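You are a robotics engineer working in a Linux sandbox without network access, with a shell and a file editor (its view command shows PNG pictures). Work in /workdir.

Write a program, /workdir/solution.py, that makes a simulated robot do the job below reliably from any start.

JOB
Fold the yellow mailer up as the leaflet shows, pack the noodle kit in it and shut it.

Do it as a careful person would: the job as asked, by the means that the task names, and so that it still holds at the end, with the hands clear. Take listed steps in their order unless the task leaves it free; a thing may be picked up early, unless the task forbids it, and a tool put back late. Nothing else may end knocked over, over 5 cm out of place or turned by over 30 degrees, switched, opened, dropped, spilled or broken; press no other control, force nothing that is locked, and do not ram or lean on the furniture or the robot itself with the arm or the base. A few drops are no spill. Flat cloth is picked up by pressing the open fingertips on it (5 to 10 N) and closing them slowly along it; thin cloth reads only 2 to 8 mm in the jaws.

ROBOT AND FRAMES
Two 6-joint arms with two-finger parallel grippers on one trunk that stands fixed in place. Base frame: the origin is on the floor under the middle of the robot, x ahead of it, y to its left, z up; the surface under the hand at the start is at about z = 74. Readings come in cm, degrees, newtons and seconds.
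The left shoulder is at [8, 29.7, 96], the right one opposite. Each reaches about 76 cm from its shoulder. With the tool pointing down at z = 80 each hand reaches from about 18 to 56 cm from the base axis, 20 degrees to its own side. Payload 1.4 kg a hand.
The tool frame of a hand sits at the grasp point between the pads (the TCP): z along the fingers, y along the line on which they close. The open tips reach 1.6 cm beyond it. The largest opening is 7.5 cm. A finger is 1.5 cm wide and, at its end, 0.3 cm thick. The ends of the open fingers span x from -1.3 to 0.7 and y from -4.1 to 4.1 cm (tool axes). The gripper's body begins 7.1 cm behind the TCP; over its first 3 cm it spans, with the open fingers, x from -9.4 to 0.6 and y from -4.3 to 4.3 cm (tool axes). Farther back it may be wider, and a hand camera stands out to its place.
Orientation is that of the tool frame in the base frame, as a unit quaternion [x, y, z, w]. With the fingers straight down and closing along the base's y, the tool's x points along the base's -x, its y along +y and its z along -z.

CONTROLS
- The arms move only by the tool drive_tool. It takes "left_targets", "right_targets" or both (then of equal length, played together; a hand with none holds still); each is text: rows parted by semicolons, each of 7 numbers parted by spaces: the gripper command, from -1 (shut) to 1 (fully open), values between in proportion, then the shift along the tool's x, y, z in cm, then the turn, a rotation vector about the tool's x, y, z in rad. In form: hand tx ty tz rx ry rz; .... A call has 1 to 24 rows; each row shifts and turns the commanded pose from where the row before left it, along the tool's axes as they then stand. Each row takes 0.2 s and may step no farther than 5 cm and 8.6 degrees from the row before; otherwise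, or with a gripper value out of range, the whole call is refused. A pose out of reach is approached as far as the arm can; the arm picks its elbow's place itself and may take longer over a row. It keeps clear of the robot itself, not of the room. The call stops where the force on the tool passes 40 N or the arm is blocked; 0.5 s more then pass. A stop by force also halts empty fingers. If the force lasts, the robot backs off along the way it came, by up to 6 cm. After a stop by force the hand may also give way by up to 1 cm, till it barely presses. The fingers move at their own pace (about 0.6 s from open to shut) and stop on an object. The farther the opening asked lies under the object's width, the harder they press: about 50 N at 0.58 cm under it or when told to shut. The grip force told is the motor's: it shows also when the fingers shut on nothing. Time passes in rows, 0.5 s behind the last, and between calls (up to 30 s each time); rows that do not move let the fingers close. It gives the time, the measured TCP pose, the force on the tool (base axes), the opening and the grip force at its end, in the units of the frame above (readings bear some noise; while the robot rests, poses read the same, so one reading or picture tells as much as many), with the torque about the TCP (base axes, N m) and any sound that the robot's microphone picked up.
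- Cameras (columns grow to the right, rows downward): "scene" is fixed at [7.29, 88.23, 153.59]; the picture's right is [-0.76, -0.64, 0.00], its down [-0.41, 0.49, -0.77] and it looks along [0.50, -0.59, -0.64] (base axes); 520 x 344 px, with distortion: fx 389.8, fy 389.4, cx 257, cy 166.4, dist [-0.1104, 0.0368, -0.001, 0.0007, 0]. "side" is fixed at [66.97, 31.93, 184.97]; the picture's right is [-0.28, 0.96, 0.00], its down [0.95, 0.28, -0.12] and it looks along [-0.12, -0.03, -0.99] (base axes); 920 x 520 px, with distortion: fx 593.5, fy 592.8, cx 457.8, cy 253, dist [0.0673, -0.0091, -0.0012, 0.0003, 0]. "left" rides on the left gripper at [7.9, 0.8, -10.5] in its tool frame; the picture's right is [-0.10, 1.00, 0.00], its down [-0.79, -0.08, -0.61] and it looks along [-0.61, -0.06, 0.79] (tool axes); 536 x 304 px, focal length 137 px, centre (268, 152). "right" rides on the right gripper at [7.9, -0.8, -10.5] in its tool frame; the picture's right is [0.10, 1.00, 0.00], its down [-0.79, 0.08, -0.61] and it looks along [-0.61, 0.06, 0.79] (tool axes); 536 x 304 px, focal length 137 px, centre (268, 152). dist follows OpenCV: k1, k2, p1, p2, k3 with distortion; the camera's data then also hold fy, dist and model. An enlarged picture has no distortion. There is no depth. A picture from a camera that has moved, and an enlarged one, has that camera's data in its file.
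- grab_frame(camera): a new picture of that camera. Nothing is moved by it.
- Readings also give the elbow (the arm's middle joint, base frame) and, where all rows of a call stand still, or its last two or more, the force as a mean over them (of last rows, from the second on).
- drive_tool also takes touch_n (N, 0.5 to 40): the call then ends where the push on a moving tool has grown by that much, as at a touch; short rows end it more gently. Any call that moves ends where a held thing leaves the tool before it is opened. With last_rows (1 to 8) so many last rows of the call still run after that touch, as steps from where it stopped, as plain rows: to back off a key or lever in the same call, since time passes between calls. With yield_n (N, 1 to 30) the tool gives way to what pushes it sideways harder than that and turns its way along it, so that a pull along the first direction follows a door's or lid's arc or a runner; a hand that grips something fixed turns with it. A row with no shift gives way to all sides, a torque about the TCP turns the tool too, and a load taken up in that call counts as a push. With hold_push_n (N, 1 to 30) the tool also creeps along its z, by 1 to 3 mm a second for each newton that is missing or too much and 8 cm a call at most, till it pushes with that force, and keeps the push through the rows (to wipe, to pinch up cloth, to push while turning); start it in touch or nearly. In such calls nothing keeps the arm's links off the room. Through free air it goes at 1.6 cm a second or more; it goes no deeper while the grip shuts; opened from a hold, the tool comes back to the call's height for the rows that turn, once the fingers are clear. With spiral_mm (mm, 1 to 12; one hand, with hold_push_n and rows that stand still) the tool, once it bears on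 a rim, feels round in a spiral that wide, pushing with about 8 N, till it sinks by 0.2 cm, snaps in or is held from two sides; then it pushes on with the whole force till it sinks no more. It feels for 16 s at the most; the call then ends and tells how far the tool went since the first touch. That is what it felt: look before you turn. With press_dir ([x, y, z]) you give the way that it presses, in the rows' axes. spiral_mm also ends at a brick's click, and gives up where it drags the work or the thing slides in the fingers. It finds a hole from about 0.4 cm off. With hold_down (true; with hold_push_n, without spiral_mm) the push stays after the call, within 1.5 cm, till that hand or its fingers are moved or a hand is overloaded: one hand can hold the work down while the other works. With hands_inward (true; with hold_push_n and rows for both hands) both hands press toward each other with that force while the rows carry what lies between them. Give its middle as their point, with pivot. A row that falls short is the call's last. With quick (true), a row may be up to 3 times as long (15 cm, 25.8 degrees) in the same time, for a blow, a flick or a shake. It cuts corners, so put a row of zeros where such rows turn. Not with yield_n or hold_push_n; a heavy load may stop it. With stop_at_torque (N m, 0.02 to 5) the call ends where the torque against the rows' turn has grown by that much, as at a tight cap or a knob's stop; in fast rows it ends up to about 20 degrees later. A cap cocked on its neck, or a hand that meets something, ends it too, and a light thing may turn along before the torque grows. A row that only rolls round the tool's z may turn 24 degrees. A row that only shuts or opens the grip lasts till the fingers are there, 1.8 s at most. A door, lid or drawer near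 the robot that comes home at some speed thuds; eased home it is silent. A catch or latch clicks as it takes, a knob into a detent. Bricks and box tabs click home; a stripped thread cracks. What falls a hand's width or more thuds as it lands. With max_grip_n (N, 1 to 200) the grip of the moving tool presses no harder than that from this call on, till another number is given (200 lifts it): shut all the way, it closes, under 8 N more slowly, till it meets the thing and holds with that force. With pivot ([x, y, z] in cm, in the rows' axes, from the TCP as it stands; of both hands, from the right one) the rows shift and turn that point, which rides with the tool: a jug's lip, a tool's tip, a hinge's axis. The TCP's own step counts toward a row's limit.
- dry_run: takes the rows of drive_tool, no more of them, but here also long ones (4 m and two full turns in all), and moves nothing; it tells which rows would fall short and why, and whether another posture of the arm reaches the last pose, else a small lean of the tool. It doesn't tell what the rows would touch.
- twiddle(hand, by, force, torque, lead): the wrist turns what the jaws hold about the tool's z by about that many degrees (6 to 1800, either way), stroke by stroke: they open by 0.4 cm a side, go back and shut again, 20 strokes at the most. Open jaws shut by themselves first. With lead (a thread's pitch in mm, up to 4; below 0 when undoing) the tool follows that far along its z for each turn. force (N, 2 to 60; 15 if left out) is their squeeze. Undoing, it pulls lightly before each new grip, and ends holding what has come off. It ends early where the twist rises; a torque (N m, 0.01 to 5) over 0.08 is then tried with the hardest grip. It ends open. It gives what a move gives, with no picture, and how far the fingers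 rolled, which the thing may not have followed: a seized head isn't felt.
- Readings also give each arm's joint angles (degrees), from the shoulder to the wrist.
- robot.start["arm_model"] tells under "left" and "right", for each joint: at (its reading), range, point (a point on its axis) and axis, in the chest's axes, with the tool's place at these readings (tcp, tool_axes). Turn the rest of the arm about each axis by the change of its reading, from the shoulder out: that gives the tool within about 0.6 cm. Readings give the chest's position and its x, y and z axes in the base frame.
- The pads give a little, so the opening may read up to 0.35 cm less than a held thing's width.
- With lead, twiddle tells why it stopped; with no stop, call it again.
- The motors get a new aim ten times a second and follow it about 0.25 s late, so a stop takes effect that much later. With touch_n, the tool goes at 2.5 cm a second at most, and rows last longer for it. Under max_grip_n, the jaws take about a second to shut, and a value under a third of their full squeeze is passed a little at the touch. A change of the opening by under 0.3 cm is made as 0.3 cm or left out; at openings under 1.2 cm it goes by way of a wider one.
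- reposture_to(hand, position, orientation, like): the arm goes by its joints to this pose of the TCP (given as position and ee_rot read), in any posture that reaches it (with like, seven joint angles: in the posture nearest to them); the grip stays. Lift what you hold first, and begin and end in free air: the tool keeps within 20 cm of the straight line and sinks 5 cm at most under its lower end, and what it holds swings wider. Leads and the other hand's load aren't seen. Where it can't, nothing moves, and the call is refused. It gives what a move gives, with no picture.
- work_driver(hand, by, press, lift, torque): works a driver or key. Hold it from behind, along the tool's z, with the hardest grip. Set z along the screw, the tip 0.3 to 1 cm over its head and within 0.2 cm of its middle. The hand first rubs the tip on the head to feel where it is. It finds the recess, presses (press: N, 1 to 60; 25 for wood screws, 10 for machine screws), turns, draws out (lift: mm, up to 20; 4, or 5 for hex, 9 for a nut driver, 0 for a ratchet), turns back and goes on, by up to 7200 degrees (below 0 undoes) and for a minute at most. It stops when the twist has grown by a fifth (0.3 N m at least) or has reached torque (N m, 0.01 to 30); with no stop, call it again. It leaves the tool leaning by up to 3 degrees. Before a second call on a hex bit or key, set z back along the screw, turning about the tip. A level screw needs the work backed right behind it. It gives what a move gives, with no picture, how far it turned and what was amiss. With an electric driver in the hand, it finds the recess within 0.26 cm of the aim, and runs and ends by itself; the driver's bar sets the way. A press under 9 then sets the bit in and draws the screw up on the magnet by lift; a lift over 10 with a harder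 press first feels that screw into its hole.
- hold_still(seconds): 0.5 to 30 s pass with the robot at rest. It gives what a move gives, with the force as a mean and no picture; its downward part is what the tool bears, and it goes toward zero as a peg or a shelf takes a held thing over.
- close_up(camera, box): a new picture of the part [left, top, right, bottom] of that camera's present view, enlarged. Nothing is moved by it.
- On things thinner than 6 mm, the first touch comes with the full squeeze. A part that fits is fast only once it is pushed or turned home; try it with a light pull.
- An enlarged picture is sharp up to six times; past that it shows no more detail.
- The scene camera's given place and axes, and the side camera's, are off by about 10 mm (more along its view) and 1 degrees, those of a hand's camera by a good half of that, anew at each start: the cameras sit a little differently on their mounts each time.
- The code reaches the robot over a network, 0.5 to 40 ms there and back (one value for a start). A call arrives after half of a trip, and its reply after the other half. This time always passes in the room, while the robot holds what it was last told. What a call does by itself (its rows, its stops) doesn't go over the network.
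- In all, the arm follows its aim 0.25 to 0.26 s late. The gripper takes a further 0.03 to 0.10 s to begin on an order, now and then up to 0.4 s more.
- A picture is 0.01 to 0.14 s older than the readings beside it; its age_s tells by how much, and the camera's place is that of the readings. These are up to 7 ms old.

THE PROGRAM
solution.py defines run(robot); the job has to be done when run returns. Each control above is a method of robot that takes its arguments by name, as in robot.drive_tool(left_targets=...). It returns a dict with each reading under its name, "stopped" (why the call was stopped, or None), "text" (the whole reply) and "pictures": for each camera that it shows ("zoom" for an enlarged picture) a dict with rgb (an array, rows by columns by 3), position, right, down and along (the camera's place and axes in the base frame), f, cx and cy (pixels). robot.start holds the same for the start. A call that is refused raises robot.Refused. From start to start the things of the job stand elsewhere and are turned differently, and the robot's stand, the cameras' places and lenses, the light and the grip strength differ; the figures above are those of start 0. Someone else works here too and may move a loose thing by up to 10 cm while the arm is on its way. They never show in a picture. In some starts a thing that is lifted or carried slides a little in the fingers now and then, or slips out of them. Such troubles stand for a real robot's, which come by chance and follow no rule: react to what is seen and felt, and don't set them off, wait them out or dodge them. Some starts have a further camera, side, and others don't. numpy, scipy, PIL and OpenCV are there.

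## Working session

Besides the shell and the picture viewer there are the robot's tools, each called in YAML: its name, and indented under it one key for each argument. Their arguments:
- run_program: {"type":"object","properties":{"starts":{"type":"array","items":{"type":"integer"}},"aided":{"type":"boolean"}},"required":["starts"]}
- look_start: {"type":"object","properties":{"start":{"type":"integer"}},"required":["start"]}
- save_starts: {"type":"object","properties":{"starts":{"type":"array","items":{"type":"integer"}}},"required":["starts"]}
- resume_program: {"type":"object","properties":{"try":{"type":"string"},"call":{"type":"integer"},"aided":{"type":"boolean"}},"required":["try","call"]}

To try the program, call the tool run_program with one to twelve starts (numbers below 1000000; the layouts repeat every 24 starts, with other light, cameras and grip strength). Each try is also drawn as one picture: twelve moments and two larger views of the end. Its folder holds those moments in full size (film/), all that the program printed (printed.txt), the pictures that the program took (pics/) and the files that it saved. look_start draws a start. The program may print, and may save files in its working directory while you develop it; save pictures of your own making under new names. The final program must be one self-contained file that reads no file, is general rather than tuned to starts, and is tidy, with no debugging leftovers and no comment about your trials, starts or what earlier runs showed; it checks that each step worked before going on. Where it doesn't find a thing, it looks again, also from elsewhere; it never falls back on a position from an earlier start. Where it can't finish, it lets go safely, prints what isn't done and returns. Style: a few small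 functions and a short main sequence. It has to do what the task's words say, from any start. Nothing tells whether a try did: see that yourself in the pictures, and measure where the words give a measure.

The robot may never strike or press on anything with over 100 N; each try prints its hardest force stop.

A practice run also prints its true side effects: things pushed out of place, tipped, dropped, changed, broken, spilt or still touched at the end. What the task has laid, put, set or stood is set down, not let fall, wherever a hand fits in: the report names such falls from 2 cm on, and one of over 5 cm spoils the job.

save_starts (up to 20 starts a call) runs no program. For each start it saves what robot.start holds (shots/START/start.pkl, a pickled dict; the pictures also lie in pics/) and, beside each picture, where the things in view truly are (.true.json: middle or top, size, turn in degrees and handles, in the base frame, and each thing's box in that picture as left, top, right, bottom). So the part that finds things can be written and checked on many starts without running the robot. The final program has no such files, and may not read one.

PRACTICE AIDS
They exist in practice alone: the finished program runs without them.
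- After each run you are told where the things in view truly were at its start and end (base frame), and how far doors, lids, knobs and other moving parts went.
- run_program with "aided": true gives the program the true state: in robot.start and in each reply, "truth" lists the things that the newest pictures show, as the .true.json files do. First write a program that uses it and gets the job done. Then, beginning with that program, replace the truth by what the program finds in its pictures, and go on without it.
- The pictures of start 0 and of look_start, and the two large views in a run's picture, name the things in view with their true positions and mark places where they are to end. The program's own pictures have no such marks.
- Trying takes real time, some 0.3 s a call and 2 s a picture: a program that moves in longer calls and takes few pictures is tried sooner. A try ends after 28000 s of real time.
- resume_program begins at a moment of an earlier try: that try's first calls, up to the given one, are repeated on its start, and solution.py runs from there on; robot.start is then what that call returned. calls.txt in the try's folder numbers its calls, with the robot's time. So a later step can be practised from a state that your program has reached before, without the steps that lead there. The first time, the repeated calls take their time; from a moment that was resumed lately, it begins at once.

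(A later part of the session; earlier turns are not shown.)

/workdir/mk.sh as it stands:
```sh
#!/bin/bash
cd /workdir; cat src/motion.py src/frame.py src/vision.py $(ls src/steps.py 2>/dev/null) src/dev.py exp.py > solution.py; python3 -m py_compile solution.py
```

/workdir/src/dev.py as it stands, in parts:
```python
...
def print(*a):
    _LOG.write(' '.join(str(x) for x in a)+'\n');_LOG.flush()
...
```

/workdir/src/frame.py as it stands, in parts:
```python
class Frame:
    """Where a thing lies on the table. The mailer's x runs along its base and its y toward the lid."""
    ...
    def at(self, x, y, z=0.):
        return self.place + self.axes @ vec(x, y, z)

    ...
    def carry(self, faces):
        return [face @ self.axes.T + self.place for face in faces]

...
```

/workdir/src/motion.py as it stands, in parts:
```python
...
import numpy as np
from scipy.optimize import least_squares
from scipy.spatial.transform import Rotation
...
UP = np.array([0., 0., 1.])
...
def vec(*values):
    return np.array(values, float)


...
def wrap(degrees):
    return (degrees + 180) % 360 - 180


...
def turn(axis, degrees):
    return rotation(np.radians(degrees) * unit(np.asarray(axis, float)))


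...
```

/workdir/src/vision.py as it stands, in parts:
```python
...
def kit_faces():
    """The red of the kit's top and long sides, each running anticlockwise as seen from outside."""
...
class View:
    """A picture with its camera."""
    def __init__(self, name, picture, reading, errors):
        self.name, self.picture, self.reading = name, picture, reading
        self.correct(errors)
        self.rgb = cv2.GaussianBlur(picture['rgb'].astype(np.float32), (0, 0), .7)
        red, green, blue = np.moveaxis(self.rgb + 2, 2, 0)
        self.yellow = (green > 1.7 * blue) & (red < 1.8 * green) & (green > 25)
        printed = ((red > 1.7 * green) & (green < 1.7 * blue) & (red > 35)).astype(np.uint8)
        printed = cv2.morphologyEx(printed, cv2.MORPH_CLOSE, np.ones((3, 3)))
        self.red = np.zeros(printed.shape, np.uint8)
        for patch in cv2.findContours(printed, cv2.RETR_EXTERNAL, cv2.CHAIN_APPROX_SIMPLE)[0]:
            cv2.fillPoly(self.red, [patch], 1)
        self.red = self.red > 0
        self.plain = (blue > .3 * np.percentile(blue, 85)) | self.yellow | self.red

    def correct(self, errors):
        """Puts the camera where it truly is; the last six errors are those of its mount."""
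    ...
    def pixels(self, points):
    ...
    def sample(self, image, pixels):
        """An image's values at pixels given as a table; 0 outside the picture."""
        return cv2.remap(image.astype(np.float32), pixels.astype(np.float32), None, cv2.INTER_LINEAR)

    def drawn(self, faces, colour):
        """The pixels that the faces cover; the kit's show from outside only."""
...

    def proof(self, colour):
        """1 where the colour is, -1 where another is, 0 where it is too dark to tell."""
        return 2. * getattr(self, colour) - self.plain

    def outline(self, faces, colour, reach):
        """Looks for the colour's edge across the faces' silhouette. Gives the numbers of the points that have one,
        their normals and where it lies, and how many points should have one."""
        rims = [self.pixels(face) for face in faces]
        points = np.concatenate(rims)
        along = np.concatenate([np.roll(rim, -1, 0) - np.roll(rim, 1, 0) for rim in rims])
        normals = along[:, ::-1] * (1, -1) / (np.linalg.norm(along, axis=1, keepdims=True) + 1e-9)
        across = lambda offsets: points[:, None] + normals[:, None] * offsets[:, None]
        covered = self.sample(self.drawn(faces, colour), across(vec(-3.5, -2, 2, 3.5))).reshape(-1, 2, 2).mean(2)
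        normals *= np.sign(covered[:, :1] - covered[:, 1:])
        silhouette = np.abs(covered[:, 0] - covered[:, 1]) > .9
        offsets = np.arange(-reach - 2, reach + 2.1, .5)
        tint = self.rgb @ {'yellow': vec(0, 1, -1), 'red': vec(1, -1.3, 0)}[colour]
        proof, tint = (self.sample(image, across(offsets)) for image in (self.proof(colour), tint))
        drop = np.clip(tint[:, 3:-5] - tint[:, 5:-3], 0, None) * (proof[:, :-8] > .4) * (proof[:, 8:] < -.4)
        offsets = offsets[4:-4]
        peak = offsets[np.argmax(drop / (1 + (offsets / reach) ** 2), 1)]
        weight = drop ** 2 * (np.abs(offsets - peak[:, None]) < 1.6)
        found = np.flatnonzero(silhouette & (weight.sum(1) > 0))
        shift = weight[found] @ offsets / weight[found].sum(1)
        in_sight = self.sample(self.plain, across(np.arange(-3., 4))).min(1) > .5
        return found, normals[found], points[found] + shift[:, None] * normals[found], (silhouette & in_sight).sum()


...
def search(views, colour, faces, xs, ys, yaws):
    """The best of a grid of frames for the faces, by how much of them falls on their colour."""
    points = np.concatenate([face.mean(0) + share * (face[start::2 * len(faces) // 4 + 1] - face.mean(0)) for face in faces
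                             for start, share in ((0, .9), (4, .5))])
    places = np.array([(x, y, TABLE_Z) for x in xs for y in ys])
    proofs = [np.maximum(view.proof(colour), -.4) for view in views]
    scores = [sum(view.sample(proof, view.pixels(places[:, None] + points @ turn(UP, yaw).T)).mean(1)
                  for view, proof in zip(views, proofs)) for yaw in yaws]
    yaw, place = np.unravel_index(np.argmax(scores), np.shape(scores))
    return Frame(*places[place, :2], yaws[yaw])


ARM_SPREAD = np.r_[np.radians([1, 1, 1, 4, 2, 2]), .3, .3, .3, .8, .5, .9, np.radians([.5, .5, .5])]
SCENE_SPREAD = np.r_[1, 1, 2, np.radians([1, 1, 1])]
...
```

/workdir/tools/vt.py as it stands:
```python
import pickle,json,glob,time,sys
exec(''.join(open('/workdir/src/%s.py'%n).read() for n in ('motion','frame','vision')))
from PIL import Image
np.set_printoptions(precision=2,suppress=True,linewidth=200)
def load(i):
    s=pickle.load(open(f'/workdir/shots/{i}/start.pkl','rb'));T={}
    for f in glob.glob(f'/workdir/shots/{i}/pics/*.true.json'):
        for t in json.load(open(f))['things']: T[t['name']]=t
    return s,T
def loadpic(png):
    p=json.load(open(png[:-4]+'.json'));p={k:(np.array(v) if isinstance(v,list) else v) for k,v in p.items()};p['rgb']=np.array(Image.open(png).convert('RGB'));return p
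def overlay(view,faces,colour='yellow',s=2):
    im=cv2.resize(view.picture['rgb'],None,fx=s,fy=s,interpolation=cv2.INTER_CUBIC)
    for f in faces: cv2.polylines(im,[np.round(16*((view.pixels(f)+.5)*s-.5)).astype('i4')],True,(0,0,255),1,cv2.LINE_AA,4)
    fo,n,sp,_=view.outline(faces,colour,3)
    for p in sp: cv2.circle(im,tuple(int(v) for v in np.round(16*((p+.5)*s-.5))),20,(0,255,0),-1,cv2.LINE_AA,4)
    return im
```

```bash
cd /workdir && python3 - <<'E'
v=open('src/vision.py').read()
v=v.replace('''        self.plain = (blue > .3 * np.percentile(blue, 85)) | self.yellow | self.red
''','''        self.plain = (blue > .3 * np.percentile(blue, 85)) | self.yellow | self.red
        self.proof = {colour: (1.6 * mask - .6 * self.plain).astype(np.float32) for colour, mask in (('yellow', self.yellow), ('red', self.red))}
''')
a=v.index('    def proof(self');b=v.index('    def outline(')
v=v[:a]+v[b:]
v=v.replace('self.proof(colour)','self.proof[colour]').replace("(proof[:, :-8] > .4) * (proof[:, 8:] < -.4)","(proof[:, :-8] > .4) * (proof[:, 8:] < -.3)")
v=v.replace('''    proofs = [np.maximum(view.proof(colour), -.4) for view in views]
''','').replace('''    scores = [sum(view.sample(proof, view.pixels(places[:, None] + points @ turn(UP, yaw).T)).mean(1)
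                  for view, proof in zip(views, proofs)) for yaw in yaws]''','''    scores = [sum(view.sample(view.proof[colour], view.pixels(places[:, None] + points @ turn(UP, yaw).T)).mean(1)
                  for view in views) for yaw in yaws]''')
v=v.replace('''ARM_SPREAD =''','''def cover(views, colour, faces):
    """Grows with each pixel of their colour that the faces cover and falls with each of another."""
    return sum(cv2.sumElems(view.proof[colour] * view.drawn(faces, colour))[0] for view in views)


def climb(score, guess, steps):
    """The values near a guess that score best."""
    values = vec(*guess)
    for size in (1, .5, .2):
        simplex = np.vstack([values, values + size * np.diag(steps)])
        values = minimize(lambda v: -score(v), values, method='Nelder-Mead', options=dict(initial_simplex=simplex, xatol=.03, fatol=3)).x
    return values


ARM_SPREAD =''')
open('src/vision.py','w').write(v)
m=open('src/motion.py').read().replace('import least_squares','import least_squares, minimize');open('src/motion.py','w').write(m)
E
cat > t.py <<'E'
exec(open('/workdir/tools/vt.py').read())
OUT=pickle.load(open('v/err.pkl','rb'));ims=[];K=kit_faces()
for r in (9,10,16,17):
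    data,m=pickle.load(open(f'runs/090_start{r}/data.pkl','rb'));s,T=load(r);e,F=OUT[r];k=T['noodle kit']
    V=[View(d[0],d[3],d[1],e[d[0]]) for d in data if d[2] is not None];S=View('scene',s['pictures']['scene'],None,e['scene'])
    V=sorted(V,key=lambda v:-v.red.sum())
    print(r,k['centre'],k['yaw'],k['size'])
    for sub in ([S],[S,V[0]],[S,V[1]],[S,V[4]],[V[0]],[V[1]],V[:6]):
        t=time.time();g=search(sub,'red',K[:1],np.arange(20,85,1.5),np.arange(-50,50,1.5),range(0,180,12))
        sc=lambda v:cover(sub,'red',Frame(*v).carry(K))
        R=[climb(sc,(*g.at(0,1.4*(h>0))[:2],g.yaw+h),(2,2,10)) for h in (0,180)]
        v=max(R,key=sc)
        print('  ',len(sub),sub[0].name,'%.1fs'%(time.time()-t),g.place[:2]-k['centre'][:2],round(wrap(g.yaw-k['yaw'])),'->',v[:2]-k['centre'][:2],round(wrap(v[2]-k['yaw']),1),np.round([sc(r) for r in R]))
E
python3 t.py
```

```text
9 [43.6, -23.1, 75.9] 57.0 [17.0, 5.6, 3.8]
   1 scene 0.3s [-1.1  3.1] -9 -> [-2.55  1.12] -10.0 [152. 115.]
   2 scene 0.6s [-1.1  1.6] -9 -> [-0.32  0.16] 1.4 [5005. 3652.]
   2 scene 0.6s [-1.1  1.6] -9 -> [-0.21  0.1 ] -0.2 [5217. 4753.]
   2 scene 0.6s [0.4 0.1] 3 -> [ 0.2  -0.18] 1.2 [3094. 1846.]
   1 right 0.3s [0.4 1.6] 3 -> [-0.3   0.14] 1.2 [4903. 3208.]
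   1 right 0.3s [1.9 3.1] 3 -> [-0.27  0.11] -0.8 [5123. 4698.]
   6 right 2.0s [1.9 3.1] 3 -> [-0.08 -0.06] -0.0 [20925. 15280.]
10 [67.0, -23.2, 75.9] 130.0 [17.0, 5.6, 3.8]
   1 scene 0.3s [-2.   3.2] 2 -> [-1.97 -1.19] 167.5 [-2. -0.]
   2 scene 0.5s [-2.  -1.3] -10 -> [-0.21 -0.46] 1.4 [3738. 2129.]
   2 scene 0.5s [-2.  -1.3] -10 -> [-0.48 -1.36] -7.9 [872. 651.]
   2 scene 0.5s [-0.5  0.2] 2 -> [-1.32 -1.53] -179.4 [1742. 1872.]
   1 right 0.2s [-3.5  1.7] -10 -> [-0.27 -0.5 ] 3.0 [3776. 2087.]
   1 right 0.3s [-47.   72.2] -22 -> [-53.59  96.03] -64.9 [288. 278.]
   6 right 1.5s [-0.5  0.2] 2 -> [-0.01 -0.14] 0.3 [12227.  9133.]
16 [43.7, -33.7, 75.9] 136.0 [17.0, 5.6, 3.8]
   1 scene 0.3s [1.8 1.7] -28 -> [-0.7  -0.69] 176.3 [14. 59.]
   2 scene 0.5s [0.3 0.2] 8 -> [-0.35 -0.11] 0.9 [7155. 7107.]
   2 scene 0.6s [-1.2  0.2] 8 -> [-0.58 -0.33] 0.2 [6899. 6838.]
   2 scene 0.7s [1.8 1.7] -28 -> [-0.7  -0.69] 176.3 [14. 59.]
   1 right 0.3s [ 0.3 -1.3] -4 -> [-1.21 -1.22] -179.4 [7095. 7103.]
   1 right 0.3s [-1.2  0.2] 8 -> [-1.55 -1.34] -179.8 [6854. 6859.]
   6 right 1.7s [-2.7  1.7] -4 -> [-0.38 -0.2 ] 1.1 [18453. 18384.]
17 [39.2, -22.9, 76.0] 86.0 [17.0, 5.6, 3.8]
   1 scene 0.3s [0.3 2.9] -2 -> [ 0.5 -0.8] 1.9 [91. 45.]
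   2 scene 0.6s [-1.2 -0.1] -2 -> [-0.31 -0.14] -2.3 [8973. 6938.]
   2 scene 0.7s [ 0.3 -0.1] -2 -> [-0.33  0.06] 0.7 [8653. 8646.]
   2 scene 0.6s [ 0.3 -0.1] 10 -> [-0.19 -0.05] -1.0 [5029. 5011.]
   1 right 0.3s [-1.2 -1.6] -2 -> [-0.26 -0.13] -1.9 [8897. 6876.]
   1 right 0.3s [ 0.3 -0.1] -2 -> [-1.71  0.09] -179.5 [8582. 8589.]
   6 right 1.9s [ 0.3 -0.1] -2 -> [-0.28  0.03] -0.3 [34425. 31483.]
```

```bash
cd /workdir && python3 - <<'E'
exec(open('/workdir/tools/vt.py').read())
N=set()
for i in range(20):
    s,T=load(i);N|=set(T)
print(sorted(N))
s,T=load(3);print(T['yellow mailer lid']);print(s.keys())
E
cat runs/076_start10/log.txt | cut -c1-200; grep -n "heard" runs/075_start10/log.txt; cat runs/089_start10/log.txt | cut -c1-170;  cat runs/088_start10/log.txt | cut -c1-170
```

```text
['noodle kit', 'yellow mailer', 'yellow mailer back wall', 'yellow mailer front wall', 'yellow mailer inside', 'yellow mailer left back ear', 'yellow mailer left front ear', 'yellow mailer left inner wall', 'yellow mailer left lid wing', 'yellow mailer left outer wall', 'yellow mailer left wall top', 'yellow mailer lid', 'yellow mailer right back ear', 'yellow mailer right front ear', 'yellow mailer right inner wall', 'yellow mailer right lid wing', 'yellow mailer right outer wall', 'yellow mailer right wall top', 'yellow mailer tuck flap']
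{'name': 'yellow mailer lid', 'centre': [56.6, 24.5, 74.1], 'moves': 'turns', 'axis': [-0.39, -0.92, 0.0], 'pivot': [50.6, 27.0, 74.1], 'now': 0.0, 'shut_open': [90.0, 0.0], 'box': [238, 161, 293, 193]}
dict_keys(['stopped', 'text', 'time', 'left_position', 'left_ee_rot', 'left_ft_force', 'left_torque', 'left_gripper_width', 'left_grip_force', 'left_joint angles', 'left_elbow', 'right_position', 'right_ee_rot', 'right_ft_force', 'right_torque', 'right_gripper_width', 'right_grip_force', 'right_joint angles', 'right_elbow', 'chest position', 'chest axes', 'pictures', 'arm_model'])
#1 start: M(41.9, 0.3, 74.1, -96.0, 0) BW=88 FW=91 LBE=90 LIW=96 LLW=4 LOW=90 LWT=83 RIW=93 ROW=90 RWT=87  | l tip(-4.3 -7.3 2.9) aim(-4.3 -7.3 2.9) F(-1 1 15) w0.14 | r tip(9.4 -2.1 1.0) aim(9.4 -2.1
#6 released: L=-2 LIW=96 LWT=83 RIW=93 RWT=87  | r tip(9.4 -2.0 8.9) aim(9.4 -2.1 9.1) F(-0 0 0) w2.97
#9 free: M(41.9, 0.3, 74.1, -96.0, 0) BW=89 FW=91 L=-2 LIW=96 LLW=4 LOW=90 LWT=83 RIW=93 ROW=90 RWT=87 
#12 pinched: M(42.4, 0.8, 74.1, -99.0, 0) LIW=98 LWT=83 RIW=93 RWT=87  | l tip(-9.3 -3.0 1.7) aim(-9.4 -2.9 1.8) F(-1 -1 1) w0.60
#14 7N: LIW=98 LWT=83 RIW=93 RWT=87  | l tip(-9.4 -3.0 1.7) aim(-9.3 -3.0 1.7) F(1 1 3) w0.65
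#16 down 0.3: LIW=98 LWT=83 RBE=90 RIW=93 RWT=87  | l tip(-9.3 -3.0 1.6) aim(-9.3 -3.0 1.4) F(-1 -2 7) w0.65
#18 down 0.6: LIW=98 LWT=83 RIW=93 RWT=87  | l tip(-9.3 -3.1 1.6) aim(-9.3 -3.0 1.1) F(-1 -2 9) w0.65
#20 down 0.9: LIW=98 LWT=83 RIW=93 RWT=87  | l tip(-9.3 -3.1 1.3) aim(-9.3 -3.0 0.8) F(-1 -1 11) w0.67
#22 down 1.2: LIW=98 LWT=83 RIW=93 RWT=87  | l tip(-9.3 -3.1 1.0) aim(-9.3 -3.0 0.5) F(-1 -1 11) w0.67
#24 down 1.5: LIW=98 LWT=83 RIW=93 RWT=87  | l tip(-9.3 -3.0 0.7) aim(-9.3 -3.0 0.2) F(-1 -0 11) w0.67
#26 released: LIW=97 LWT=82 RIW=93 RWT=87  | l tip(-9.4 -3.0 8.5) aim(-9.3 -3.0 8.7) F(0 0 -1) w2.96
#28 free: M(42.4, 0.8, 74.1, -99.0, 0) BW=89 FW=91 L=-2 LIW=97 LLW=4 LOW=90 LWT=82 RIW=93 ROW=90 RWT=87 
9:  !#16  heard: click, click
#1 start: M(41.0, -0.2, 74.1, -95.0, 0) BW=91 FW=91 LIW=97 LLW=94 LOW=90 LWT=82 RIW=93 RLW=95 ROW=90 RWT=87 TF=66  | l tip(-29.2 -13.7 16.0) aim(-29.2 -13.7 16.0) F(1 -0 
  !slack right 4 3 [ 32.  49.  31.  85. -20. -51.]
#7 (8.5, 23, 0, 6):  | r tip(1.1 5.6 22.9) aim(1.0 5.5 23.0) F(-1 3 1) w6.02
#9 (7.8, 20.5, 0, 5.5): TF=86  | r tip(1.0 5.0 20.3) aim(1.0 5.0 20.5) F(-2 2 2) w5.42
#11 (6, 18.2, 0, 5.1): L=9 TF=105  | r tip(1.0 3.2 18.1) aim(1.0 3.5 18.2) F(-1 1 2) w5.12
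#13 (4, 16.5, 0, 4.1): L=16 TF=119  | r tip(0.9 1.7 16.6) aim(1.0 2.0 16.5) F(-1 2 3) w4.00
#15 (3.3, 14.8, 0, 3.5): L=21 TF=138  | r tip(0.9 1.6 14.8) aim(1.0 1.6 14.8) F(-1 1 4) w3.46
#17 (1.4, 13.8, 12, 3.5): L=35  | r tip(0.8 -0.1 13.7) aim(1.0 -0.2 13.4) F(-2 1 3) w3.46
#19 (-0.3, 12.2, 26, 3.5): L=52 TF=142  | r tip(0.8 -1.6 11.6) aim(1.0 -1.8 11.4) F(-1 1 3) w3.48
#21 (-1.4, 10.6, 36, 3.5): L=64  | r tip(0.7 -2.6 9.9) aim(1.0 -2.7 9.6) F(0 0 2) w3.48
#23 (-2, 9.1, 42, 3.5): L=75  | r tip(0.9 -3.0 8.4) aim(1.0 -3.2 7.9) F(1 -1 4) w3.48
#25 (-2.1, 8.9, 15, 4.5): L=69 TF=131  | r tip(0.8 -2.7 9.4) aim(1.1 -4.3 8.3) F(2 -2 8) w4.37
#27 (-2.3, 8.6, 0, 7.5): M(40.0, -0.1, 74.1, -98.0, 0) L=76 TF=100  | r tip(1.0 -4.3 8.8) aim(1.3 -5.0 8.6) F(0 -1 1) w7.46
#29 (-3, 7.3, 0, 7.5): L=86 TF=93  | r tip(0.9 -5.0 7.6) aim(1.3 -5.7 7.3) F(0 1 2) w7.47
#31 (-3.5, 6.4, 0, 7.5): FW=89 L=91 TF=89  | r tip(0.9 -5.2 6.9) aim(1.3 -6.2 6.4) F(1 -0 11) w7.45
#33 (-3.5, 5.9, 0, 7.5):  | r tip(0.9 -5.2 6.8) aim(1.3 -6.2 5.9) F(4 -2 17) w7.44
#36 x: M(40.0, -0.1, 74.1, -98.0, 0) BW=91 FW=89 L=89 LIW=97 LLW=94 LOW=90 LWT=82 RIW=93 RLW=95 ROW=90 RWT=87 TF=90 
#38 x: M(40.0, -0.1, 74.1, -98.0, 0) BW=91 FW=89 L=89 LIW=97 LLW=94 LOW=90 LWT=82 RIW=93 RLW=95 ROW=90 RWT=87 TF=90 
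#40 x: M(40.0, -0.1, 74.1, -98.0, 0) BW=91 FW=89 L=89 LIW=97 LLW=94 LOW=90 LWT=82 RIW=93 RLW=95 ROW=90 RWT=87 TF=90 
#1 start: M(42.6, 0.6, 74.1, -99.0, 0) BW=89 FW=90 LIW=97 LLW=55 LOW=90 LWT=82 RIW=93 RLW=56 ROW=90 RWT=87  | l tip(-14.1 -0.1 18.7) aim(-14.1 -0.1 18.7) F(1 2 -1) w4.05 
#9 x: M(40.7, -0.2, 74.1, -92.0, 0) BW=89 FW=91 LIW=97 LLW=55 LOW=90 LWT=82 RIW=93 RLW=55 ROW=90 RWT=87 
#12 (13, 1.5, 5):  | r tip(13.0 5.5 14.4) aim(13.0 5.6 14.5) F(1 2 0) w5.00
#14 (11, 1.2, 5): RLW=73  | r tip(11.0 5.4 14.4) aim(11.0 5.3 14.5) F(0 1 1) w5.00
#16 (9.5, 0.8, 4.7): RLW=91  | r tip(9.6 5.0 14.4) aim(9.5 5.0 14.5) F(1 1 0) w4.70
#18 (8, 0.5, 4): RLW=110  | r tip(8.2 5.0 14.4) aim(8.0 5.1 14.5) F(1 1 -0) w4.01
#20 (6, 0.3, 3.2): M(40.8, -0.1, 74.1, -91.0, 0) RLW=136  | r tip(6.6 5.1 14.4) aim(6.2 5.1 14.5) F(4 -1 -0) w3.22
#22 (6, 0.1, 2.2): BW=91 RLW=150 TF=-3  | r tip(6.5 5.8 14.5) aim(6.2 5.4 14.5) F(4 1 3) w2.01
#24 (6, 0.1, 1.5): L=-2 RLW=161 TF=-6  | r tip(6.5 6.1 14.4) aim(6.2 5.7 14.5) F(3 -2 0) w1.30
#27 pressed: L=0 RLW=95 TF=-0  | r tip(16.1 4.9 14.4) aim(16.2 5.0 14.5) F(0 -1 0) w4.03
#31 x: M(40.8, -0.1, 74.1, -91.0, 0) BW=91 FW=90 LIW=97 LLW=55 LOW=90 LWT=82 RIW=93 RLW=95 ROW=90 RWT=87 
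#36 x: M(40.7, -0.3, 74.1, -93.0, 0) BW=91 FW=91 LIW=97 LLW=55 LOW=90 LWT=82 RIW=93 RLW=95 ROW=90 RWT=87 
#39 (13, 1.5, 5):  | l tip(-13.0 5.6 14.4) aim(-13.0 5.6 14.5) F(0 2 -0) w5.05
#41 (11, 1.2, 5): LLW=72  | l tip(-11.0 5.4 14.3) aim(-11.0 5.3 14.5) F(-0 2 -1) w5.05
#43 (9.5, 0.8, 4.7): LLW=92  | l tip(-9.7 5.2 14.4) aim(-9.5 5.0 14.5) F(-0 2 0) w4.75
#45 (8, 0.5, 4): L=-3 LLW=112  | l tip(-8.2 5.1 14.5) aim(-8.0 5.1 14.5) F(-0 -1 -0) w4.07
#47 (6, 0.3, 3.2): M(40.9, -0.4, 74.1, -94.0, 0) LLW=134  | l tip(-6.6 5.1 14.6) aim(-6.2 5.0 14.5) F(-5 -1 0) w3.20
#49 (6, 0.1, 2.2): LLW=148 TF=-4  | l tip(-6.6 5.6 14.6) aim(-6.3 5.3 14.5) F(-3 -1 1) w2.01
#51 (6, 0.1, 1.5): LLW=158  | l tip(-6.6 5.9 14.6) aim(-6.3 5.6 14.5) F(-4 -2 2) w1.41
#54 pressed: L=0 LLW=94 TF=-1  | l tip(-16.4 4.8 14.5) aim(-16.3 4.9 14.5) F(1 -2 0) w4.01
#58 x: M(40.9, -0.5, 74.1, -94.0, 0) BW=90 FW=91 LIW=97 LLW=94 LOW=90 LWT=82 RIW=93 RLW=95 ROW=90 RWT=87 
  !slack right 0 2 [ 0.  3. 91. 86. -0.  0.]
#61 tuck pinched: M(41.1, -0.5, 74.1, -96.0, 0) L=2 TF=6  | r tip(0.8 5.9 21.1) aim(0.8 6.0 21.3) F(2 -2 -1) w0.14
#64 tuck over: M(41.0, -0.3, 74.1, -95.0, 0) BW=87 L=-22 TF=111  | r tip(1.6 9.9 19.9) aim(1.0 9.6 17.5) F(2 -1 6) w0.14
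#66 tuck free: BW=91 L=0 TF=66  | r tip(4.4 -1.2 22.4) aim(4.1 -1.2 22.3) F(-1 1 0) w3.96
#67 x: M(41.0, -0.2, 74.1, -95.0, 0) BW=91 FW=91 LIW=97 LLW=94 LOW=90 LWT=82 RIW=93 RLW=95 ROW=90 RWT=87 TF=66 
#69 x: M(41.0, -0.2, 74.1, -95.0, 0) BW=91 FW=91 LIW=97 LLW=94 LOW=90 LWT=82 RIW=93 RLW=95 ROW=90 RWT=87 TF=66 
```

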